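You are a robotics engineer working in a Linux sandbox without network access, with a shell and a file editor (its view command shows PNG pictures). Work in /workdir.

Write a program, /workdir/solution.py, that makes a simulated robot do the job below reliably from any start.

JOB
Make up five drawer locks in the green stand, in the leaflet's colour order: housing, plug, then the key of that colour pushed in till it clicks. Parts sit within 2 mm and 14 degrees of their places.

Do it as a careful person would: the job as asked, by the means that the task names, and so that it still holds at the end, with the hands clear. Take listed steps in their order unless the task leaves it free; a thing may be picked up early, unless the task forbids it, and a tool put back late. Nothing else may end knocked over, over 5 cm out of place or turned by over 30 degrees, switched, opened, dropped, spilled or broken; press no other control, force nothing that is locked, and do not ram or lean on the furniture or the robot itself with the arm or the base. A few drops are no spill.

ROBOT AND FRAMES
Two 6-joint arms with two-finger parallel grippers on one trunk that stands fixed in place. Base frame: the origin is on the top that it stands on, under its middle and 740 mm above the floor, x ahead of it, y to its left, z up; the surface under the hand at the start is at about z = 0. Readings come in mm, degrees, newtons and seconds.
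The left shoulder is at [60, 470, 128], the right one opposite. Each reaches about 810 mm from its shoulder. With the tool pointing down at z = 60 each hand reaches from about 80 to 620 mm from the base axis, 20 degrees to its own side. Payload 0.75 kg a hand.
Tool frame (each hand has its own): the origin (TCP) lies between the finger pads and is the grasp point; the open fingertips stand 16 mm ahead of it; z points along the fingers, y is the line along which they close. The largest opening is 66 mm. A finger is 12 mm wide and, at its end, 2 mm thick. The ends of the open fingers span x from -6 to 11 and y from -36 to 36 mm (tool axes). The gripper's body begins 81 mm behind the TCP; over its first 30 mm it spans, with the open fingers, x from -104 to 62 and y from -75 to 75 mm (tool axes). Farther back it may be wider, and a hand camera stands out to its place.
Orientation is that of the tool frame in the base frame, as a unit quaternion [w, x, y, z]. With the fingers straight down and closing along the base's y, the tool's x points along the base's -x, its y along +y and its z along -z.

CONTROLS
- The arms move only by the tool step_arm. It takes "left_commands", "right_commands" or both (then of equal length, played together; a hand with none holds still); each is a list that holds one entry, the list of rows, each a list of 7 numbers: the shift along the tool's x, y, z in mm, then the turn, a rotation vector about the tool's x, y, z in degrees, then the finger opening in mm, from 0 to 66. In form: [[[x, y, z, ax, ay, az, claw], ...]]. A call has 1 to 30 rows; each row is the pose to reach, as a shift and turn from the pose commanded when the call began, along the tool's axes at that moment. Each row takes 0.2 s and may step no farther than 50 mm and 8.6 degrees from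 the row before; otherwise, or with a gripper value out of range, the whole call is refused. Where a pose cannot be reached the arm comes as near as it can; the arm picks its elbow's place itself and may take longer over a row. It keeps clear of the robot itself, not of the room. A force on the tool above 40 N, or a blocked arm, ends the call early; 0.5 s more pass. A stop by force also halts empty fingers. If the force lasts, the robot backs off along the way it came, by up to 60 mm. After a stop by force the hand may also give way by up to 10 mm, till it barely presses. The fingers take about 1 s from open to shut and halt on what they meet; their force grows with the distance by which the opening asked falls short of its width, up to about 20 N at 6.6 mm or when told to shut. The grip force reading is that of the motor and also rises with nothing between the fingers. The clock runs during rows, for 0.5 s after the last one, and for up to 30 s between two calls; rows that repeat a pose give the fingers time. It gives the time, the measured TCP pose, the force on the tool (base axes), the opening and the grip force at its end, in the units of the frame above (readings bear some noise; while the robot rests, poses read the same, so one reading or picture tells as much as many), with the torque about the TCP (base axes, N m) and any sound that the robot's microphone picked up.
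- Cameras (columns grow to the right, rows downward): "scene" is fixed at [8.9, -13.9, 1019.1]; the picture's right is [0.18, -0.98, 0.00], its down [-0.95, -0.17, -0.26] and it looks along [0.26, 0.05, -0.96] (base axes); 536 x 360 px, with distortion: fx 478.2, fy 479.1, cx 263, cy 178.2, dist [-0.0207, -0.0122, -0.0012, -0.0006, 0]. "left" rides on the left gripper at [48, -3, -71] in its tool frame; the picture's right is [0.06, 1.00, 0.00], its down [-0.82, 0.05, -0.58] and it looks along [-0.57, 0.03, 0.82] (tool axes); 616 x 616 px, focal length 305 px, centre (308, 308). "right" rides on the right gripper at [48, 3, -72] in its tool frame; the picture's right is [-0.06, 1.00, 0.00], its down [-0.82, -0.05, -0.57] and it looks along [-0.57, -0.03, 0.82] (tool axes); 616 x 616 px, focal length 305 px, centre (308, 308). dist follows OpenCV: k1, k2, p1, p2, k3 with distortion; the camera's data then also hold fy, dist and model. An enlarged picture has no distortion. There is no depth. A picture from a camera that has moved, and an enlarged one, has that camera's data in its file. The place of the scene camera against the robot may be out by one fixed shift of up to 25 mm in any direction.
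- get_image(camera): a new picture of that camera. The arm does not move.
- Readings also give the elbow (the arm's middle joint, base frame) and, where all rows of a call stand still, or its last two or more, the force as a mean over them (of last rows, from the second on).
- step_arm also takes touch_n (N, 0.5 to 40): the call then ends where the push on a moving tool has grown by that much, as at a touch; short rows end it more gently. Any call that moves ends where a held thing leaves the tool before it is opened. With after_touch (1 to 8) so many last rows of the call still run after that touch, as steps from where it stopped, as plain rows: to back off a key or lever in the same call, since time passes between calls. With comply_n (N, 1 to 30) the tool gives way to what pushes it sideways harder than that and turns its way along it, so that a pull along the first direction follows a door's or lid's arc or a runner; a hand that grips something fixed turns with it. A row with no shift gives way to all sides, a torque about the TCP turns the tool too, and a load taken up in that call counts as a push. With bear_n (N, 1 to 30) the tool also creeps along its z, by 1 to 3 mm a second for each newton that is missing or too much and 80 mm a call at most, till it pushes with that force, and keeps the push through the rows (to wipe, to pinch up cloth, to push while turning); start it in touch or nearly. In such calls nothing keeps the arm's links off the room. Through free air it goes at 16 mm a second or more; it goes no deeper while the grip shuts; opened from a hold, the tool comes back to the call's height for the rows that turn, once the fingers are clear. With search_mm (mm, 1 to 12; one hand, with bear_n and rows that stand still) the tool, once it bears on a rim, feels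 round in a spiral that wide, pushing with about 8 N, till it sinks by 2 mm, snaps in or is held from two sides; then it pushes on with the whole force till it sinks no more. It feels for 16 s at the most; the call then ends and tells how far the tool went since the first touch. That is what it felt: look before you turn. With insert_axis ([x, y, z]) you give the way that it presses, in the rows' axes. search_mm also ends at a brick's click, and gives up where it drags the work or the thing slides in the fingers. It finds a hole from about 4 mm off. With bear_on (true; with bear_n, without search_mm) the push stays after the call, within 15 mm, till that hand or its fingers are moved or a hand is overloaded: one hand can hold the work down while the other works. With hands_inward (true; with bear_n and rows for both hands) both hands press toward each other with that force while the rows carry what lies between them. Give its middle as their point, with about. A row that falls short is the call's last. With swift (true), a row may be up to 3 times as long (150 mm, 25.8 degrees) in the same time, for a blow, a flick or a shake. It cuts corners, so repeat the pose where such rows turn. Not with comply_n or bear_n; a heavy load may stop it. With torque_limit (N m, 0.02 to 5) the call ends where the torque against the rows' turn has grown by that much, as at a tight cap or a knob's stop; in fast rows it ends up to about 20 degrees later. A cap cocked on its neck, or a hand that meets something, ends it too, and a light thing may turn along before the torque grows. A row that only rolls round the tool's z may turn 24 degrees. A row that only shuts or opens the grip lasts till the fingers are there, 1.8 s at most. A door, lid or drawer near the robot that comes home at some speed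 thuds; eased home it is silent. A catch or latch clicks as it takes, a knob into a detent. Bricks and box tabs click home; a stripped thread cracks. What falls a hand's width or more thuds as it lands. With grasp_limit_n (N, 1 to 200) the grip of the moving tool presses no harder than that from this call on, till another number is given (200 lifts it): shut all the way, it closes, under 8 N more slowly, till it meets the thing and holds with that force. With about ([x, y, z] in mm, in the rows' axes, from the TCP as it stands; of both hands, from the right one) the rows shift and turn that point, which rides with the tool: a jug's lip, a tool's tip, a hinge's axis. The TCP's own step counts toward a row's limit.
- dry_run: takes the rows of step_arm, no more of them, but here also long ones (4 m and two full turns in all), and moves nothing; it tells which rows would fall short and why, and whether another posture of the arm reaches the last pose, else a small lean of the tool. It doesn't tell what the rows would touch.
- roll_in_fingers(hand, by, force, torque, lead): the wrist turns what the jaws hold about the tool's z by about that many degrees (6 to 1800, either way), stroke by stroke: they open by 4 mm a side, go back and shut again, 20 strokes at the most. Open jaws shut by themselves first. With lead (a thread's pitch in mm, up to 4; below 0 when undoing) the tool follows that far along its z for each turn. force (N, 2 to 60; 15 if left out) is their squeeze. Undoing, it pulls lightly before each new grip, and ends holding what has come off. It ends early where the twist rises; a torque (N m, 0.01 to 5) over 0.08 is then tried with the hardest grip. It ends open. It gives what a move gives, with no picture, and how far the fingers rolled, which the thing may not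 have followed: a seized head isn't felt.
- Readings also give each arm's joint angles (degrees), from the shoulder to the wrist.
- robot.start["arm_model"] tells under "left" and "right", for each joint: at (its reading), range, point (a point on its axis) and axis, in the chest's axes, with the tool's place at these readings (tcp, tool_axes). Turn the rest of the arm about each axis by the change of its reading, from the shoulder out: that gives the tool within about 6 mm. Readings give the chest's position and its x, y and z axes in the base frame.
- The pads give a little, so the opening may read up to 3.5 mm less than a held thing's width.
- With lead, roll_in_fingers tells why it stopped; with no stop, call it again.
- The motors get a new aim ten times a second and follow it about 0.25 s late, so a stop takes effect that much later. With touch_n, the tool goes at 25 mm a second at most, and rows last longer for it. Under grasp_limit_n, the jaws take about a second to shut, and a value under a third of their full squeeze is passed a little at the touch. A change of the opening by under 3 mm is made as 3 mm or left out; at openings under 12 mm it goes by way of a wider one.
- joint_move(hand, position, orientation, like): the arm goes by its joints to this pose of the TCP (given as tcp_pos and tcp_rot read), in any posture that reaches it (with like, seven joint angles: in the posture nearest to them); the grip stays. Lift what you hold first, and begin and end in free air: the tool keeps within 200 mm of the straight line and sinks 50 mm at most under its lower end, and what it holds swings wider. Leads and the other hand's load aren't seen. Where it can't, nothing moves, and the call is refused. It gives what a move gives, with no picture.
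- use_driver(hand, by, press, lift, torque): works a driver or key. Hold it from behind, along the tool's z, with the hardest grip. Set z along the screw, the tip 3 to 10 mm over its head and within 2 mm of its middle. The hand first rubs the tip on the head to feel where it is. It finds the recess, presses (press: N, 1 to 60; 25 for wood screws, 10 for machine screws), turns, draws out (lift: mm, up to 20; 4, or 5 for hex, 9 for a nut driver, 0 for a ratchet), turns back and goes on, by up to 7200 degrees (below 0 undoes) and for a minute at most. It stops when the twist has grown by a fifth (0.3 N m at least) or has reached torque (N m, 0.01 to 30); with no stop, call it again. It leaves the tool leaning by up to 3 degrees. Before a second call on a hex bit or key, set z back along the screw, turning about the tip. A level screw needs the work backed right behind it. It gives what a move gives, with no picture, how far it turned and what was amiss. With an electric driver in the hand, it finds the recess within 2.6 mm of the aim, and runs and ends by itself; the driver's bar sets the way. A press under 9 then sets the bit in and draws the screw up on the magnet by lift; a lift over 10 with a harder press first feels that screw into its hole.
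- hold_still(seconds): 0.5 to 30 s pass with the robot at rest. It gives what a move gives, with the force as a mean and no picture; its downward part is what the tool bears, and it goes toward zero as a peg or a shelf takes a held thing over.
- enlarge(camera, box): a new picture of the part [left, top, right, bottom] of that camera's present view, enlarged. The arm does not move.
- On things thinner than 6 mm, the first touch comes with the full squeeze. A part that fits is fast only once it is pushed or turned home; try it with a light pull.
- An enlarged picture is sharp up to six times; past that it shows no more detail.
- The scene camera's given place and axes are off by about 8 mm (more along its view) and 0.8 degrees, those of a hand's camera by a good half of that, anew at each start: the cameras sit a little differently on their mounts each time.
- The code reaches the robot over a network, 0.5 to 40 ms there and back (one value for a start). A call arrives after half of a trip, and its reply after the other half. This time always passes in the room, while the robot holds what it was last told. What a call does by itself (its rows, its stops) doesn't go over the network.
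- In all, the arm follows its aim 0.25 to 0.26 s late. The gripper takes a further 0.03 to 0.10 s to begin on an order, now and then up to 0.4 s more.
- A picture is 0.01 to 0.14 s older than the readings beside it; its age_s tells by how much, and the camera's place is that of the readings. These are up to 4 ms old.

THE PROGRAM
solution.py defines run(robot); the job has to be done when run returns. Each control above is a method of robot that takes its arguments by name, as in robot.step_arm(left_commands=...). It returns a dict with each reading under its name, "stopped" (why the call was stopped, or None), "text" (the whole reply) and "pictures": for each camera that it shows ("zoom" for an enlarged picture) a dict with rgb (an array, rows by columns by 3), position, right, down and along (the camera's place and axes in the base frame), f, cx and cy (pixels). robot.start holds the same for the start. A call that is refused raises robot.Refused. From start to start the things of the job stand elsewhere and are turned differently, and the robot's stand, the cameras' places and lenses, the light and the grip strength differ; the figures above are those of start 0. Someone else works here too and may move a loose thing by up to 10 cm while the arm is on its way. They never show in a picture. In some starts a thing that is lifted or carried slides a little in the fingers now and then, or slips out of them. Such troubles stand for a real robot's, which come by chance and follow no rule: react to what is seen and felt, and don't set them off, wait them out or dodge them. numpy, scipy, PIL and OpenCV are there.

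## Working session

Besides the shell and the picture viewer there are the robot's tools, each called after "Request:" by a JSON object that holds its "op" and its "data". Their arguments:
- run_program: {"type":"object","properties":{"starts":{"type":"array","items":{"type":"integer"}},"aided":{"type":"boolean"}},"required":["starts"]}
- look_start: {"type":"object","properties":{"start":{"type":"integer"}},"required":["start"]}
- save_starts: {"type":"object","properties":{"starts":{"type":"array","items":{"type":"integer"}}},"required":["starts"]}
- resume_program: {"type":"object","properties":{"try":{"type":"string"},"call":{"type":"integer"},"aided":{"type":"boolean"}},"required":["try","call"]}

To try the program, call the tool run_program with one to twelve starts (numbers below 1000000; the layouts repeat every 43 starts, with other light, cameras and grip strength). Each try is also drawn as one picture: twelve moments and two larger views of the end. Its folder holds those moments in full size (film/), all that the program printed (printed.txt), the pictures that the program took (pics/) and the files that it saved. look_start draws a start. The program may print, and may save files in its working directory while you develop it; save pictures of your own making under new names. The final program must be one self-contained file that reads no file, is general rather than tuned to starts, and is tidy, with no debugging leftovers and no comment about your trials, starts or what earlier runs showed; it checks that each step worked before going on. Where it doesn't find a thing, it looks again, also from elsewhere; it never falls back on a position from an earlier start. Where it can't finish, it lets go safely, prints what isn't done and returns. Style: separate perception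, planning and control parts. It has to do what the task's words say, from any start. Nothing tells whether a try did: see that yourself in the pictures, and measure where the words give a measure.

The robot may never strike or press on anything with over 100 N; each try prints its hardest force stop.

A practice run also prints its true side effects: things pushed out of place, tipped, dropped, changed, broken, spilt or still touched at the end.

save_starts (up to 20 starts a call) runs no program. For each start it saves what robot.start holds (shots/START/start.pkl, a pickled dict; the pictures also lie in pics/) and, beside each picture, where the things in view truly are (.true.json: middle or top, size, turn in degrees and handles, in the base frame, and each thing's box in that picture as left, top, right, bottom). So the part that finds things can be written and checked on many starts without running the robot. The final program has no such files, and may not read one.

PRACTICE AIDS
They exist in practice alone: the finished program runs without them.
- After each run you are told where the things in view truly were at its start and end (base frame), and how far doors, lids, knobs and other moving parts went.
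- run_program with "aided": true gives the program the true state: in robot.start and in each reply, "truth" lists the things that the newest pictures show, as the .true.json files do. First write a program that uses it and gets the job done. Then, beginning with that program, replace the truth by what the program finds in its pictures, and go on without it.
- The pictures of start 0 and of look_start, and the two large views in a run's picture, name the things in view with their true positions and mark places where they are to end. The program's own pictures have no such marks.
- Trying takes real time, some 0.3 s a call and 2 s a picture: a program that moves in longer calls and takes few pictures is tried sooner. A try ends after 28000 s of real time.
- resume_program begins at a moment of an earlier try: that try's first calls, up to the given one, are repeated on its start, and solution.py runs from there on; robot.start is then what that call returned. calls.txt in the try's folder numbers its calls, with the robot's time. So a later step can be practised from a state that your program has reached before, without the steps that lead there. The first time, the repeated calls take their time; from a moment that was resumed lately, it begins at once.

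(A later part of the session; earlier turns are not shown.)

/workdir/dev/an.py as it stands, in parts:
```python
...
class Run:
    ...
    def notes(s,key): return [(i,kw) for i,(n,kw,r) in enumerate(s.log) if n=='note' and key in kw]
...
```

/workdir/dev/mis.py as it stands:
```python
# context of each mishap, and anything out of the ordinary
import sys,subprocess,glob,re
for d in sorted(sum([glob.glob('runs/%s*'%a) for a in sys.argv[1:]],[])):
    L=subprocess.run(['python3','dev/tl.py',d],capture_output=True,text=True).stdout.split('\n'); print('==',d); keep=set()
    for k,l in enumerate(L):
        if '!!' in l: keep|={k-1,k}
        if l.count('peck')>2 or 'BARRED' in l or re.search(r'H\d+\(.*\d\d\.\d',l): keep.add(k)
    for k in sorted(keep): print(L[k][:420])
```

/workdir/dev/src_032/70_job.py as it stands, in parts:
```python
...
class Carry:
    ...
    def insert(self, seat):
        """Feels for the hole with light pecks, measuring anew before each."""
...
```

Request:
{"op": "run_program", "data": {"starts": [16,18,20,21,28,29,32,33,35,36], "aided": true}}

```text
start 16: the program ran to its end; ended at 732 s after 630 calls; force stops 0; side effects: none; picture: runs/032_start16/film.png
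truly, at the start (base frame, mm): drawer lock housing middle [256.0, 225.0, 12.0], turned 110.0 degrees; green-capped plug middle [186.0, 90.0, 17.0], turned 154.0 degrees; drawer lock housing middle [243.0, 368.0, 12.0], turned -62.0 degrees; blue-capped plug middle [448.0, 178.0, 17.0], turned -125.0 degrees; drawer lock housing middle [281.0, 69.0, 12.0], turned 179.0 degrees; white-capped plug middle [190.0, 186.0, 17.0], turned -10.0 degrees; drawer lock housing middle [313.0, 495.0, 12.0], turned -109.0 degrees; red-capped plug middle [448.0, 315.0, 17.0], turned 99.0 degrees; drawer lock housing middle [270.0, 479.0, 12.0], turned 65.0 degrees; yellow-capped plug middle [458.0, 103.0, 17.0], turned -27.0 degrees; green key middle [287.0, -177.0, 31.0], turned -116.0 degrees; blue key middle [239.0, -274.0, 31.0], turned -116.0 degrees; white key middle [271.0, -209.0, 31.0], turned -116.0 degrees; red key middle [303.0, -145.0, 31.0], turned -116.0 degrees; yellow key middle [255.0, -242.0, 31.0], turned -116.0 degrees; key holder middle [271.0, -209.0, 16.0], turned -116.0 degrees
truly, at the end (base frame, mm): drawer lock housing middle [315.0, 20.0, 35.0], turned 90.0 degrees; drawer lock housing middle [315.0, 70.0, 35.0], turned -90.0 degrees; blue-capped plug middle [314.0, 120.0, 34.0], turned -89.0 degrees; drawer lock housing middle [315.0, -30.0, 35.0], turned 90.0 degrees; white-capped plug middle [315.0, 70.0, 34.0], turned 91.0 degrees; drawer lock housing middle [315.0, 170.0, 35.0], turned -89.0 degrees; red-capped plug middle [316.0, 20.0, 34.0], turned 90.0 degrees; drawer lock housing middle [315.0, 120.0, 35.0], turned 89.0 degrees; yellow-capped plug middle [314.0, -30.0, 34.0], turned -91.0 degrees; green key middle [314.0, 170.0, 50.0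], turned -92.0 degrees; blue key middle [314.0, 119.0, 50.0], turned -89.0 degrees; white key middle [314.0, 70.0, 50.0], turned -89.0 degrees; red key middle [316.0, 20.0, 51.0], turned -89.0 degrees; yellow key middle [314.0, -30.0, 50.0], turned -91.0 degrees; shell board middle [285.0, 356.0, 6.0], turned -75.0 degrees; plug holder middle [385.0, 360.0, 12.0], turned -90.0 degrees
All five locks are made up.

start 18: the program ran to its end; ended at 778 s after 679 calls; force stops 0; side effects: none; picture: runs/032_start18/film.png
truly, at the start (base frame, mm): drawer lock housing middle [223.0, 232.0, 24.0], turned -111.0 degrees; green-capped plug middle [321.0, 303.0, 17.0], turned -121.0 degrees; drawer lock housing middle [441.0, 8.0, 12.0], turned 25.0 degrees; blue-capped plug middle [250.0, 311.0, 29.0], turned 162.0 degrees; drawer lock housing middle [449.0, 285.0, 12.0], turned -148.0 degrees; white-capped plug middle [275.0, 381.0, 17.0], turned -153.0 degrees; drawer lock housing middle [443.0, -57.0, 12.0], turned -156.0 degrees; red-capped plug middle [349.0, -69.0, 17.0], turned 134.0 degrees; drawer lock housing middle [202.0, 82.0, 12.0], turned -155.0 degrees; yellow-capped plug middle [368.0, -24.0, 17.0], turned -83.0 degrees; green key middle [379.0, -253.0, 31.0], turned -106.0 degrees; blue key middle [349.0, -357.0, 31.0], turned -106.0 degrees; white key middle [369.0, -288.0, 31.0], turned -106.0 degrees; red key middle [390.0, -218.0, 31.0], turned -106.0 degrees; yellow key middle [359.0, -322.0, 31.0], turned -106.0 degrees; plug holder middle [385.0, 210.0, 12.0], turned -90.0 degrees
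truly, at the end (base frame, mm): drawer lock housing middle [315.0, -30.0, 35.0], turned 90.0 degrees; drawer lock housing middle [315.0, -130.0, 35.0], turned 90.0 degrees; blue-capped plug middle [315.0, -30.0, 34.0], turned 90.0 degrees; drawer lock housing middle [315.0, 20.0, 35.0], turned -90.0 degrees; white-capped plug middle [316.0, -80.0, 34.0], turned -90.0 degrees; drawer lock housing middle [315.0, -180.0, 35.0], turned 90.0 degrees; red-capped plug middle [315.0, -131.0, 34.0], turned -89.0 degrees; drawer lock housing middle [315.0, -80.0, 35.0], turned 90.0 degrees; yellow-capped plug middle [315.0, -180.0, 34.0], turned -90.0 degrees; green key middle [315.0, 19.0, 51.0], turned -91.0 degrees; blue key middle [316.0, -30.0, 50.0], turned -90.0 degrees; white key middle [316.0, -80.0, 50.0], turned -89.0 degrees; red key middle [314.0, -131.0, 50.0], turned -89.0 degrees; yellow key middle [316.0, -180.0, 50.0], turned -91.0 degrees; key holder middle [370.0, -289.0, 16.0], turned -107.0 degrees; shell board middle [220.0, 234.0, 6.0], turned -122.0 degrees
All five locks are made up.

start 20: the program ran to its end; ended at 798 s after 685 calls; force stops 0; side effects: none; picture: runs/032_start20/film.png
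truly, at the start (base frame, mm): drawer lock housing middle [279.0, 452.0, 12.0], turned -43.0 degrees; green-capped plug middle [140.0, 335.0, 17.0], turned 20.0 degrees; drawer lock housing middle [315.0, 188.0, 12.0], turned 7.0 degrees; blue-capped plug middle [362.0, 197.0, 17.0], turned -18.0 degrees; drawer lock housing middle [148.0, 38.0, 12.0], turned -49.0 degrees; white-capped plug middle [304.0, 243.0, 17.0], turned -140.0 degrees; drawer lock housing middle [402.0, 106.0, 12.0], turned 1.0 degrees; red-capped plug middle [410.0, 353.0, 17.0], turned -32.0 degrees; drawer lock housing middle [341.0, 1.0, 12.0], turned -40.0 degrees; yellow-capped plug middle [181.0, 139.0, 17.0], turned 91.0 degrees; green key middle [324.0, -144.0, 31.0], turned -119.0 degrees; blue key middle [272.0, -239.0, 31.0], turned -119.0 degrees; white key middle [306.0, -175.0, 31.0], turned -119.0 degrees; red key middle [341.0, -112.0, 31.0], turned -119.0 degrees; yellow key middle [289.0, -207.0, 31.0], turned -119.0 degrees; plug holder middle [335.0, 360.0, 12.0], turned -90.0 degrees
truly, at the end (base frame, mm): drawer lock housing middle [265.0, 170.0, 35.0], turned -90.0 degrees; drawer lock housing middle [265.0, 120.0, 35.0], turned -90.0 degrees; blue-capped plug middle [265.0, 120.0, 34.0], turned 93.0 degrees; drawer lock housing middle [265.0, 20.0, 35.0], turned -90.0 degrees; white-capped plug middle [265.0, 70.0, 34.0], turned -91.0 degrees; drawer lock housing middle [265.0, 70.0, 35.0], turned 89.0 degrees; red-capped plug middle [265.0, 20.0, 34.0], turned -92.0 degrees; drawer lock housing middle [265.0, -30.0, 35.0], turned -90.0 degrees; yellow-capped plug middle [265.0, -31.0, 34.0], turned 91.0 degrees; green key middle [265.0, 171.0, 50.0], turned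 -92.0 degrees; blue key middle [265.0, 120.0, 50.0], turned -87.0 degrees; white key middle [266.0, 70.0, 50.0], turned -90.0 degrees; red key middle [265.0, 20.0, 50.0], turned -91.0 degrees; yellow key middle [265.0, -31.0, 50.0], turned -89.0 degrees; shell board middle [235.0, 360.0, 6.0], turned -90.0 degrees; plug holder middle [335.0, 360.0, 12.0], turned -90.0 degrees
All five locks are made up.

start 21: the program ran to its end; ended at 817 s after 679 calls; force stops 0; side effects: none; picture: runs/032_start21/film.png
truly, at the start (base frame, mm): drawer lock housing middle [279.0, 91.0, 12.0], turned 87.0 degrees; green-capped plug middle [249.0, 326.0, 17.0], turned -152.0 degrees; drawer lock housing middle [186.0, 96.0, 12.0], turned 162.0 degrees; blue-capped plug middle [275.0, 369.0, 17.0], turned 116.0 degrees; drawer lock housing middle [237.0, -62.0, 12.0], turned -121.0 degrees; white-capped plug middle [198.0, 165.0, 17.0], turned 60.0 degrees; drawer lock housing middle [234.0, -136.0, 12.0], turned -41.0 degrees; red-capped plug middle [365.0, -61.0, 17.0], turned -105.0 degrees; drawer lock housing middle [402.0, 370.0, 12.0], turned 58.0 degrees; yellow-capped plug middle [282.0, 205.0, 29.0], turned 95.0 degrees; green key middle [293.0, -351.0, 31.0], turned -54.0 degrees; white key middle [314.0, -381.0, 31.0], turned -54.0 degrees; red key middle [272.0, -322.0, 31.0], turned -54.0 degrees; yellow key middle [335.0, -410.0, 31.0], turned -54.0 degrees; plug holder middle [385.0, 210.0, 12.0], turned -90.0 degrees; shell board middle [294.0, 233.0, 6.0], turned -90.0 degrees
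truly, at the end (base frame, mm): drawer lock housing middle [315.0, -80.0, 35.0], turned 92.0 degrees; drawer lock housing middle [315.0, -30.0, 35.0], turned -90.0 degrees; blue-capped plug middle [315.0, -31.0, 34.0], turned 89.0 degrees; drawer lock housing middle [315.0, -130.0, 35.0], turned 90.0 degrees; white-capped plug middle [316.0, -80.0, 34.0], turned 91.0 degrees; drawer lock housing middle [315.0, -180.0, 35.0], turned -92.0 degrees; red-capped plug middle [315.0, -130.0, 34.0], turned -91.0 degrees; drawer lock housing middle [315.0, 20.0, 35.0], turned 90.0 degrees; yellow-capped plug middle [315.0, -180.0, 34.0], turned -90.0 degrees; green key middle [314.0, 20.0, 51.0], turned 89.0 degrees; blue key middle [315.0, -31.0, 50.0], turned 89.0 degrees; white key middle [315.0, -80.0, 50.0], turned 92.0 degrees; red key middle [315.0, -130.0, 50.0], turned 89.0 degrees; yellow key middle [316.0, -180.0, 50.0], turned 91.0 degrees; key holder middle [314.0, -381.0, 16.0], turned -54.0 degrees; shell board middle [294.0, 233.0, 6.0], turned -90.0 degrees
All five locks are made up.

start 28: the program ran to its end; ended at 855 s after 722 calls; force stops 0; side effects: none; picture: runs/032_start28/film.png
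truly, at the start (base frame, mm): drawer lock housing middle [267.0, 340.0, 12.0], turned 32.0 degrees; green-capped plug middle [265.0, -12.0, 17.0], turned -166.0 degrees; drawer lock housing middle [475.0, 239.0, 12.0], turned 75.0 degrees; blue-capped plug middle [305.0, 358.0, 17.0], turned 113.0 degrees; drawer lock housing middle [453.0, 133.0, 12.0], turned 175.0 degrees; white-capped plug middle [439.0, -32.0, 17.0], turned 52.0 degrees; drawer lock housing middle [450.0, 178.0, 12.0], turned 70.0 degrees; red-capped plug middle [239.0, 44.0, 17.0], turned 26.0 degrees; drawer lock housing middle [198.0, 225.0, 12.0], turned -52.0 degrees; yellow-capped plug middle [194.0, 263.0, 17.0], turned -173.0 degrees; green key middle [230.0, -260.0, 31.0], turned -116.0 degrees; blue key middle [183.0, -357.0, 31.0], turned -116.0 degrees; white key middle [214.0, -292.0, 31.0], turned -116.0 degrees; red key middle [245.0, -227.0, 31.0], turned -116.0 degrees; yellow key middle [198.0, -325.0, 31.0], turned -116.0 degrees; shell board middle [285.0, 210.0, 6.0], turned -90.0 degrees
truly, at the end (base frame, mm): drawer lock housing middle [315.0, 20.0, 35.0], turned 89.0 degrees; green-capped plug middle [315.0, 20.0, 34.0], turned 93.0 degrees; drawer lock housing middle [315.0, -30.0, 35.0], turned -93.0 degrees; blue-capped plug middle [316.0, -30.0, 34.0], turned -90.0 degrees; drawer lock housing middle [315.0, -180.0, 35.0], turned 90.0 degrees; white-capped plug middle [315.0, -80.0, 34.0], turned 91.0 degrees; drawer lock housing middle [315.0, -130.0, 35.0], turned 90.0 degrees; red-capped plug middle [315.0, -130.0, 34.0], turned -91.0 degrees; drawer lock housing middle [315.0, -80.0, 35.0], turned -90.0 degrees; yellow-capped plug middle [316.0, -180.0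, 34.0], turned 90.0 degrees; green key middle [316.0, 20.0, 50.0], turned -89.0 degrees; blue key middle [316.0, -30.0, 50.0], turned -89.0 degrees; white key middle [315.0, -80.0, 50.0], turned -89.0 degrees; red key middle [315.0, -130.0, 50.0], turned -90.0 degrees; yellow key middle [316.0, -180.0, 50.0], turned -91.0 degrees; key holder middle [213.0, -293.0, 16.0], turned -115.0 degrees
All five locks are made up.

start 29: the program ran to its end; ended at 974 s after 811 calls; force stops 0; side effects: none; picture: runs/032_start29/film.png
truly, at the start (base frame, mm): drawer lock housing middle [212.0, 178.0, 12.0], turned 158.0 degrees; green-capped plug middle [206.0, -4.0, 17.0], turned 135.0 degrees; drawer lock housing middle [309.0, 82.0, 12.0], turned 165.0 degrees; blue-capped plug middle [327.0, 360.0, 17.0], turned 39.0 degrees; drawer lock housing middle [451.0, 57.0, 12.0], turned -145.0 degrees; white-capped plug middle [216.0, 111.0, 17.0], turned -87.0 degrees; drawer lock housing middle [479.0, 245.0, 12.0], turned -77.0 degrees; red-capped plug middle [462.0, 122.0, 17.0], turned 127.0 degrees; drawer lock housing middle [265.0, 65.0, 12.0], turned -143.0 degrees; yellow-capped plug middle [369.0, 26.0, 17.0], turned 32.0 degrees; green key middle [319.0, -337.0, 31.0], turned -125.0 degrees; blue key middle [256.0, -425.0, 31.0], turned -125.0 degrees; white key middle [298.0, -367.0, 31.0], turned -125.0 degrees; red key middle [340.0, -308.0, 31.0], turned -125.0 degrees; yellow key middle [277.0, -396.0, 31.0], turned -125.0 degrees; plug holder middle [385.0, 210.0, 12.0], turned -90.0 degrees
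truly, at the end (base frame, mm): drawer lock housing middle [315.0, -30.0, 35.0], turned -90.0 degrees; drawer lock housing middle [315.0, -80.0, 35.0], turned 90.0 degrees; blue-capped plug middle [315.0, -30.0, 34.0], turned -88.0 degrees; drawer lock housing middle [315.0, -180.0, 35.0], turned -90.0 degrees; white-capped plug middle [315.0, -80.0, 34.0], turned -91.0 degrees; drawer lock housing middle [315.0, 20.0, 35.0], turned -89.0 degrees; red-capped plug middle [315.0, -130.0, 34.0], turned 92.0 degrees; drawer lock housing middle [315.0, -130.0, 35.0], turned 89.0 degrees; yellow-capped plug middle [316.0, -180.0, 34.0], turned -93.0 degrees; green key middle [316.0, 20.0, 50.0], turned -89.0 degrees; blue key middle [316.0, -30.0, 50.0], turned -88.0 degrees; white key middle [316.0, -80.0, 50.0], turned -90.0 degrees; red key middle [316.0, -130.0, 50.0], turned -89.0 degrees; yellow key middle [316.0, -180.0, 50.0], turned -92.0 degrees; key holder middle [300.0, -366.0, 16.0], turned -124.0 degrees; shell board middle [285.0, 210.0, 6.0], turned -90.0 degrees
the right arm was stopped: stopped in row 8 (right hand): the held thing left the tool; the commanded pose is now the measured one
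the key sits badly in the fingers
All five locks are made up.

start 32: the program ran to its end; ended at 874 s after 725 calls; force stops 0; side effects: none; picture: runs/032_start32/film.png
truly, at the start (base frame, mm): drawer lock housing middle [482.0, 166.0, 12.0], turned -83.0 degrees; green-capped plug middle [397.0, 362.0, 17.0], turned 66.0 degrees; drawer lock housing middle [384.0, -78.0, 12.0], turned -26.0 degrees; blue-capped plug middle [245.0, 253.0, 17.0], turned -128.0 degrees; drawer lock housing middle [223.0, 32.0, 12.0], turned 46.0 degrees; white-capped plug middle [454.0, 292.0, 17.0], turned -46.0 degrees; drawer lock housing middle [367.0, -8.0, 12.0], turned -24.0 degrees; red-capped plug middle [426.0, -69.0, 17.0], turned 139.0 degrees; drawer lock housing middle [356.0, 54.0, 12.0], turned -34.0 degrees; yellow-capped plug middle [217.0, 104.0, 17.0], turned 128.0 degrees; green key middle [188.0, -311.0, 31.0], turned -74.0 degrees; white key middle [199.0, -346.0, 31.0], turned -74.0 degrees; red key middle [178.0, -277.0, 31.0], turned -74.0 degrees; shell board middle [285.0, 210.0, 6.0], turned -90.0 degrees; leaflet middle [595.0, -169.0, 133.0], turned -97.0 degrees; plug holder middle [385.0, 210.0, 12.0], turned -90.0 degrees
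truly, at the end (base frame, mm): drawer lock housing middle [315.0, 20.0, 35.0], turned -90.0 degrees; drawer lock housing middle [315.0, -180.0, 35.0], turned -90.0 degrees; drawer lock housing middle [315.0, -80.0, 35.0], turned -90.0 degrees; white-capped plug middle [315.0, -80.0, 34.0], turned -89.0 degrees; drawer lock housing middle [315.0, -130.0, 35.0], turned 90.0 degrees; red-capped plug middle [315.0, -130.0, 34.0], turned 89.0 degrees; drawer lock housing middle [315.0, -30.0, 35.0], turned 90.0 degrees; yellow-capped plug middle [315.0, -180.0, 34.0], turned 92.0 degrees; green key middle [315.0, 20.0, 50.0], turned 92.0 degrees; blue key middle [316.0, -30.0, 50.0], turned -90.0 degrees; white key middle [315.0, -80.0, 50.0], turned -89.0 degrees; red key middle [316.0, -130.0, 50.0], turned -91.0 degrees; yellow key middle [314.0, -180.0, 50.0], turned 92.0 degrees; key holder middle [197.0, -345.0, 16.0], turned -75.0 degrees; shell board middle [285.0, 210.0, 6.0], turned -90.0 degrees; plug holder middle [385.0, 210.0, 12.0], turned -90.0 degrees
the right arm was stopped: stopped in row 24 (right hand): the held thing left the tool; the commanded pose is now the measured one
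All five locks are made up.

start 33: the program ran to its end; ended at 844 s after 732 calls; force stops 0; side effects: none; picture: runs/032_start33/film.png
truly, at the start (base frame, mm): drawer lock housing middle [310.0, 381.0, 12.0], turned 19.0 degrees; green-capped plug middle [347.0, 248.0, 17.0], turned -70.0 degrees; drawer lock housing middle [393.0, 380.0, 12.0], turned 88.0 degrees; blue-capped plug middle [320.0, 141.0, 17.0], turned -151.0 degrees; drawer lock housing middle [451.0, 258.0, 12.0], turned -6.0 degrees; white-capped plug middle [250.0, 229.0, 17.0], turned -108.0 degrees; drawer lock housing middle [197.0, 156.0, 12.0], turned -167.0 degrees; red-capped plug middle [450.0, -84.0, 17.0], turned -47.0 degrees; drawer lock housing middle [445.0, 150.0, 12.0], turned -144.0 degrees; yellow-capped plug middle [379.0, 39.0, 17.0], turned 141.0 degrees; green key middle [447.0, -286.0, 31.0], turned -122.0 degrees; blue key middle [389.0, -377.0, 31.0], turned -122.0 degrees; white key middle [428.0, -316.0, 31.0], turned -122.0 degrees; red key middle [466.0, -255.0, 31.0], turned -122.0 degrees; yellow key middle [408.0, -347.0, 31.0], turned -122.0 degrees; plug holder middle [385.0, 260.0, 12.0], turned -90.0 degrees
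truly, at the end (base frame, mm): drawer lock housing middle [315.0, 20.0, 35.0], turned 90.0 degrees; drawer lock housing middle [315.0, 70.0, 35.0], turned 90.0 degrees; blue-capped plug middle [315.0, 20.0, 34.0], turned -90.0 degrees; drawer lock housing middle [315.0, -30.0, 35.0], turned 90.0 degrees; white-capped plug middle [315.0, -30.0, 34.0], turned 88.0 degrees; drawer lock housing middle [315.0, -80.0, 35.0], turned -90.0 degrees; red-capped plug middle [316.0, -80.0, 34.0], turned -91.0 degrees; drawer lock housing middle [315.0, -130.0, 35.0], turned -90.0 degrees; yellow-capped plug middle [315.0, -130.0, 34.0], turned 92.0 degrees; green key middle [315.0, 70.0, 50.0], turned -86.0 degrees; blue key middle [316.0, 20.0, 50.0], turned 90.0 degrees; white key middle [316.0, -30.0, 50.0], turned -93.0 degrees; red key middle [316.0, -80.0, 50.0], turned -90.0 degrees; yellow key middle [316.0, -130.0, 51.0], turned -89.0 degrees; key holder middle [429.0, -317.0, 16.0], turned -122.0 degrees; shell board middle [285.0, 260.0, 6.0], turned -90.0 degrees
All five locks are made up.

start 35: the program ran to its end; ended at 805 s after 712 calls; force stops 0; side effects: none; picture: runs/032_start35/film.png
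truly, at the start (base frame, mm): drawer lock housing middle [204.0, 8.0, 12.0], turned -28.0 degrees; green-capped plug middle [274.0, 275.0, 17.0], turned 80.0 degrees; drawer lock housing middle [373.0, 424.0, 12.0], turned -6.0 degrees; blue-capped plug middle [140.0, 194.0, 17.0], turned 86.0 degrees; drawer lock housing middle [426.0, 238.0, 12.0], turned 34.0 degrees; white-capped plug middle [219.0, -50.0, 17.0], turned -118.0 degrees; drawer lock housing middle [368.0, 65.0, 12.0], turned 76.0 degrees; red-capped plug middle [420.0, 317.0, 17.0], turned 105.0 degrees; drawer lock housing middle [234.0, 405.0, 12.0], turned -98.0 degrees; yellow-capped plug middle [307.0, 125.0, 17.0], turned -126.0 degrees; green key middle [386.0, -188.0, 31.0], turned -107.0 degrees; blue key middle [354.0, -291.0, 31.0], turned -107.0 degrees; white key middle [376.0, -222.0, 31.0], turned -107.0 degrees; red key middle [397.0, -154.0, 31.0], turned -107.0 degrees; yellow key middle [365.0, -257.0, 31.0], turned -107.0 degrees; plug holder middle [335.0, 260.0, 12.0], turned -90.0 degrees
truly, at the end (base frame, mm): drawer lock housing middle [265.0, -130.0, 35.0], turned -90.0 degrees; drawer lock housing middle [265.0, 70.0, 35.0], turned 90.0 degrees; drawer lock housing middle [265.0, -30.0, 35.0], turned 90.0 degrees; white-capped plug middle [266.0, -30.0, 34.0], turned -88.0 degrees; drawer lock housing middle [265.0, -80.0, 35.0], turned 90.0 degrees; red-capped plug middle [264.0, -80.0, 34.0], turned 88.0 degrees; drawer lock housing middle [265.0, 20.0, 35.0], turned -90.0 degrees; yellow-capped plug middle [265.0, -130.0, 34.0], turned -87.0 degrees; green key middle [266.0, 70.0, 50.0], turned 88.0 degrees; blue key middle [266.0, 20.0, 50.0], turned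 -90.0 degrees; white key middle [266.0, -30.0, 50.0], turned -89.0 degrees; red key middle [265.0, -80.0, 51.0], turned -92.0 degrees; yellow key middle [265.0, -130.0, 50.0], turned -87.0 degrees; shell board middle [235.0, 260.0, 6.0], turned -90.0 degrees; plug holder middle [335.0, 260.0, 12.0], turned -90.0 degrees; key holder middle [376.0, -220.0, 16.0], turned -106.0 degrees
the right arm was stopped: stopped in row 5 (right hand): the held thing left the tool; the commanded pose is now the measured one
All five locks are made up.

start 36: the program ran to its end; ended at 792 s after 668 calls; force stops 0; side effects: none; picture: runs/032_start36/film.png
truly, at the start (base frame, mm): drawer lock housing middle [253.0, 418.0, 12.0], turned 143.0 degrees; green-capped plug middle [318.0, -29.0, 17.0], turned -89.0 degrees; drawer lock housing middle [216.0, 20.0, 12.0], turned -147.0 degrees; blue-capped plug middle [211.0, 370.0, 17.0], turned 172.0 degrees; drawer lock housing middle [163.0, 157.0, 24.0], turned 155.0 degrees; white-capped plug middle [274.0, 316.0, 17.0], turned 117.0 degrees; drawer lock housing middle [307.0, 50.0, 12.0], turned 77.0 degrees; red-capped plug middle [317.0, 183.0, 17.0], turned -109.0 degrees; drawer lock housing middle [134.0, 95.0, 12.0], turned -177.0 degrees; yellow-capped plug middle [412.0, -35.0, 17.0], turned -39.0 degrees; green key middle [383.0, -228.0, 31.0], turned -100.0 degrees; blue key middle [364.0, -334.0, 31.0], turned -100.0 degrees; white key middle [377.0, -264.0, 31.0], turned -100.0 degrees; red key middle [389.0, -193.0, 31.0], turned -100.0 degrees; yellow key middle [371.0, -299.0, 31.0], turned -100.0 degrees; plug holder middle [370.0, 272.0, 12.0], turned -115.0 degrees
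truly, at the end (base frame, mm): green-capped plug middle [265.0, 70.0, 34.0], turned -91.0 degrees; drawer lock housing middle [265.0, -130.0, 35.0], turned 90.0 degrees; blue-capped plug middle [265.0, 20.0, 34.0], turned 90.0 degrees; drawer lock housing middle [265.0, 20.0, 35.0], turned -90.0 degrees; white-capped plug middle [265.0, -30.0, 34.0], turned 88.0 degrees; drawer lock housing middle [265.0, -80.0, 35.0], turned 90.0 degrees; red-capped plug middle [265.0, -80.0, 34.0], turned -90.0 degrees; drawer lock housing middle [265.0, -30.0, 35.0], turned -90.0 degrees; yellow-capped plug middle [265.0, -130.0, 34.0], turned -87.0 degrees; green key middle [265.0, 70.0, 50.0], turned -90.0 degrees; blue key middle [266.0, 20.0, 50.0], turned -90.0 degrees; white key middle [266.0, -29.0, 50.0], turned -91.0 degrees; red key middle [265.0, -81.0, 50.0], turned -90.0 degrees; yellow key middle [265.0, -130.0, 50.0], turned -87.0 degrees; plug holder middle [370.0, 272.0, 12.0], turned -115.0 degrees; key holder middle [374.0, -266.0, 16.0], turned -99.0 degrees
All five locks are made up.
```

```bash
cd /workdir; export OMP_NUM_THREADS=1 OPENBLAS_NUM_THREADS=1; cat > dev/st.py <<'E'
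from an import *
import collections
np.set_printoptions(precision=0,suppress=True,linewidth=200)
for d in sorted(glob.glob('runs/%s_*'%sys.argv[1])):
    R=Run(d); pk=collections.Counter(); n=0; many=[]
    for i,(nm,kw,r) in enumerate(R.log):
        if nm!='note': continue
        if 'peck' in kw: n+=1; kind=kw['kind']
        if ('driven' in kw or 'mishap' in kw) and n:
            if n>1: many.append('%s%d@%d'%(kind[0],n,i))
            n=0
    F=[(np.linalg.norm(r[s+'_contact_force']),i) for i,(nm,kw,r) in enumerate(R.log) if nm=='step_arm' and 'left_contact_force' in r for s in('left','right')]
    print(d[9:],'surv',len(R.notes('surveyed')),'rests',len(R.notes('down')),'pecks',*many,'Fmax %.0f@%d'%max(F),'tight',[(i,round(kw['tight'])) for i,kw in R.notes('tight')],'heard',[(i,r['heard']) for i,(nm,kw,r) in enumerate(R.log) if r.get('heard') and r['heard']!='snap'],'mis',[(i,kw['mishap'][:22]+kw['mishap'][58:75]) for i,kw in R.notes('mishap')], 'minH %.2f'%min(kw['score'] for i,kw in R.notes('held')),'minIN %.2f'%min((kw['score']+kw['support'])/2 for i,kw in R.notes('seated')),'min2 %.2f'%min(kw['score'] for i,kw in R.notes('second')))
E
python3 dev/st.py 032; python3 dev/mis.py 032_start29 | cut -c1-500
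```

```text
start16 surv 1 rests 0 pecks Fmax 17@1201 tight [] heard [] mis [] minH 0.46 minIN 0.64 min2 0.41
start18 surv 1 rests 0 pecks h2@569 k2@1492 Fmax 19@1450 tight [] heard [] mis [] minH 0.50 minIN 0.63 min2 0.50
start20 surv 1 rests 0 pecks h3@335 h3@606 Fmax 17@1180 tight [] heard [] mis [] minH 0.49 minIN 0.64 min2 0.52
start21 surv 1 rests 1 pecks Fmax 18@855 tight [] heard [] mis [] minH 0.51 minIN 0.68 min2 0.55
start28 surv 1 rests 2 pecks h2@690 Fmax 17@743 tight [] heard [] mis [] minH 0.47 minIN 0.63 min2 0.58
start29 surv 3 rests 1 pecks Fmax 17@848 tight [] heard [] mis [(1424, 'the right arm was stopthe held thing le'), (1636, 'the key sits badly in ')] minH 0.53 minIN 0.14 min2 0.57
start32 surv 2 rests 0 pecks k2@1441 k2@1548 Fmax 17@891 tight [] heard [(1263, 'thud')] mis [(1264, 'the right arm was stop the held thing l')] minH 0.51 minIN 0.67 min2 0.54
start33 surv 1 rests 0 pecks h4@382 h2@480 h2@586 h2@790 Fmax 17@648 tight [] heard [] mis [] minH 0.62 minIN 0.68 min2 0.60
start35 surv 2 rests 0 pecks h2@497 k2@1395 k2@1677 Fmax 16@959 tight [] heard [] mis [(1123, 'the right arm was stopthe held thing le')] minH 0.50 minIN 0.60 min2 0.60
start36 surv 1 rests 0 pecks h2@322 Fmax 16@529 tight [] heard [] mis [] minH 0.44 minIN 0.62 min2 0.54
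== runs/032_start29
1390 c581 t701 PICK key r c-8 (330.6 -312.1 59.0) lean3 2nd60(0.5 0.6 -2.0) g(0.3 -0.3 -0.5) H76 SEAT c1 STOP stopped in row 8 (right hand): the held thing left the tool; 
1424 !!the right arm was stopped: stopped in row 8 (right hand): the held thing left the tool; the commanded pose is now the measured one S48 IN25/2(1.7 -0.4 3.2 2.5) S52 IN37/4(1.5 1.2 4.1 -0.1) 
1583 c651 t798 PICK key r c172 (286.6 -93.9 2.6) lean32 2nd60(0.1 -0.1 1.5) g(-0.4 -1.5 1.6) H55(-4.8 -0.0 2.6 0.8 -17.1 -0.0) SEAT cinf 
1636 !!the key sits badly in the fingers 
```

```bash
cd /workdir; export OMP_NUM_THREADS=1 OPENBLAS_NUM_THREADS=1; python3 dev/tl.py 032_start29 1390 1900 | cut -c1-420; python3 dev/tl.py 032_start32 1230 1460 | cut -c1-420; python3 dev/pv.py 032_start29 1583 1600 1612 1616 | tail -1; python3 - <<'E'
import sys; sys.path.insert(0,'/workdir/dev')
from an import *
R=Run('032_start29')
for i in range(1575,1640):
    n,kw,r=R.log[i]
    if n=='note' and 'creep' not in kw and 'dz' not in kw: print(i,list(kw)[:1],end=' ')
    elif 'truth' in r and n=='step_arm': print(i,[(t['centre'],t['tilt'],t['yaw']) for t in r['truth'] if t['name']=='green key'],r['right_grip_width'])
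E
```

```text
1390 c581 t701 PICK key r c-8 (330.6 -312.1 59.0) lean3 2nd60(0.5 0.6 -2.0) g(0.3 -0.3 -0.5) H76 SEAT c1 STOP stopped in row 8 (right hand): the held thing left the tool; 
1424 !!the right arm was stopped: stopped in row 8 (right hand): the held thing left the tool; the commanded pose is now the measured one S48 IN25/2(1.7 -0.4 3.2 2.5) S52 IN37/4(1.5 1.2 4.1 -0.1) 
1501 SURVEY 2 parts 3 boards 
1502 c624 t740 PICK key l cinf (312.3 -106.1 45.5) lean83 S56 saw[kr72/2] 
1515 c626 t752 PICK key l cinf (312.6 -107.5 46.5) lean88 DRAG r c-78 lean0(-44.1 8.8) S50 saw[kr82/2] 
1526 c628 t760 PICK key l cinf (314.6 -108.0 47.3) lean87 DRAG r c-94 lean0(-44.1 8.8) press(0.8 0.2 -1.2)14N dr(-8.5 1.9 0.3)0N dr(-24.5 5.5 -0.4)1N dr(-32.3 5.3 -2.2)-2N dr(-44.5 8.8 -3.5)-2N 
1560 c646 t781 PICK key r c137 (270.1 -99.2 47.3) lean3 saw[kr62/47] 
1569 c648 t788 PICK key r c199 (284.7 -94.4 2.6) lean32 S72 saw[kr72/2] 
1583 c651 t798 PICK key r c172 (286.6 -93.9 2.6) lean32 2nd60(0.1 -0.1 1.5) g(-0.4 -1.5 1.6) H55(-4.8 -0.0 2.6 0.8 -17.1 -0.0) SEAT cinf 
1636 !!the key sits badly in the fingers 
1694 SURVEY 2 parts 3 boards 
1695 c702 t845 PICK key r c156 (237.2 -107.2 1.9) lean7 saw[kr64/3] 
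1706 c704 t852 PICK key r c138 (237.5 -108.6 4.7) lean1 2nd57(-0.2 0.3 -0.5) g(0.6 0.0 -0.4) H56 REST(100.0 -122.0 3.0) c131 H64 down(-1.1 0.8 1.6) 
1751 c729 t882 PICK key r c50 (98.9 -121.3 2.9) lean41 saw[kr72/1] 
1763 c731 t884 PICK key r c39 (99.4 -121.0 2.7) lean42 2nd57(0.1 0.1 2.5) g(0.2 -0.0 -0.7) H59(-5.3 0.1 6.7 0.4 9.2 -0.1) SEAT c34 H70(3.2 0.1 -4.3 -0.1 -7.1 -0.1) S68 SEAT c22 H74 S76 H73 S79 peck6.5(-0.2 -0.7) <snap> drv0.5 S48 IN74/77(-1.1 -0.2 -0.2 0.6) 
1842 c769 t926 PICK key r c4 (266.2 -400.0 59.0) lean2 S86 saw[ky79/2] 
1854 c771 t930 PICK key r c-8 (267.4 -398.9 59.0) lean2 2nd63(0.3 0.1 -0.8) g(0.1 0.4 0.1) H73 SEAT c2 H74 S58 H72 S58 
saw[ky84/38 kb79/2] 
1238 c506 t619 PICK key r c16 (212.7 -413.8 59.0) lean20 2nd62(0.1 -0.7 -1.0) g(-0.5 0.2 0.4) H67 SEAT c8 <thud> 
1264 !!the right arm was stopped: stopped in row 24 (right hand): the held thing left the tool; the commanded pose is now the measured one 
1336 SURVEY 4 parts 3 boards 
1337 c540 t648 PICK key r c50 (294.1 -335.3 3.3) lean39 saw[kb74/1] 
1347 c542 t666 PICK key r c41 (293.3 -335.3 2.5) lean43 2nd54(-0.5 0.3 -1.3) g(0.9 -0.1 1.9) H62 SEAT c20 H61 S68 H62 S68 peck-0.2(0.7 1.9) H69 S65 peck6.2(0.1 -0.5) <snap> drv0.7 S46 IN71/77(-1.9 0.4 -0.9 -2.2) 
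1450 c593 t722 PICK key r c5 (195.1 -345.1 59.0) lean1 S77 
1581 ['spot'] 1582 ['inspected'] 1583 ['pick'] 1585 [([316.0, 20.0, 50.0], 1, -89.0)] 33.1
1586 [([316.0, 20.0, 50.0], 1, -89.0)] 33.1
1588 [([316.0, 20.0, 50.0], 1, -89.0)] 33.1
1591 ['cam'] 1592 ['second'] 1593 [([316.0, 20.0, 50.0], 1, -89.0)] 33.1
1595 [([316.0, 20.0, 50.0], 1, -89.0)] 33.1
1597 [([316.0, 20.0, 50.0], 1, -89.0)] 33.1
1599 [([316.0, 20.0, 50.0], 1, -89.0)] 33.1
1600 [([316.0, 20.0, 50.0], 1, -89.0)] 33.1
1601 ['settle'] 1602 [([316.0, 20.0, 50.0], 1, -89.0)] 33.1
1603 ['settle'] 1604 [([316.0, 20.0, 50.0], 1, -89.0)] 33.1
1605 ['settle'] 1606 ['grasp'] 1607 [([316.0, 20.0, 50.0], 1, -89.0)] 23.2
1608 [([316.0, 20.0, 50.0], 1, -89.0)] 23.2
1609 [([316.0, 20.0, 50.0], 1, -89.0)] 23.2
1611 ['cam'] 1612 ['held'] 1613 ['place'] 1614 [([316.0, 20.0, 50.0], 1, -89.0)] 23.2
1615 [([316.0, 20.0, 50.0], 1, -89.0)] 23.2
1616 [([316.0, 20.0, 50.0], 1, -89.0)] 23.2
1618 [([316.0, 20.0, 50.0], 1, -89.0)] 23.2
1620 [([316.0, 20.0, 50.0], 1, -89.0)] 23.2
1622 [([316.0, 20.0, 50.0], 1, -89.0)] 23.2
1624 [([316.0, 20.0, 50.0], 1, -89.0)] 23.2
1626 [([316.0, 20.0, 50.0], 1, -89.0)] 23.2
1628 [([316.0, 20.0, 50.0], 1, -89.0)] 23.2
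1630 [([316.0, 20.0, 50.0], 1, -89.0)] 23.2
1632 [([316.0, 20.0, 50.0], 1, -89.0)] 23.2
1633 [([316.0, 20.0, 50.0], 1, -89.0)] 33.3
1634 [([316.0, 20.0, 50.0], 1, -89.0)] 33.3
1635 [([316.0, 20.0, 50.0], 1, -89.0)] 33.3
1636 ['mishap'] 1637 [([316.0, 20.0, 50.0], 1, -89.0)] 66.1
1638 [([316.0, 20.0, 50.0], 1, -89.0)] 66.1
```

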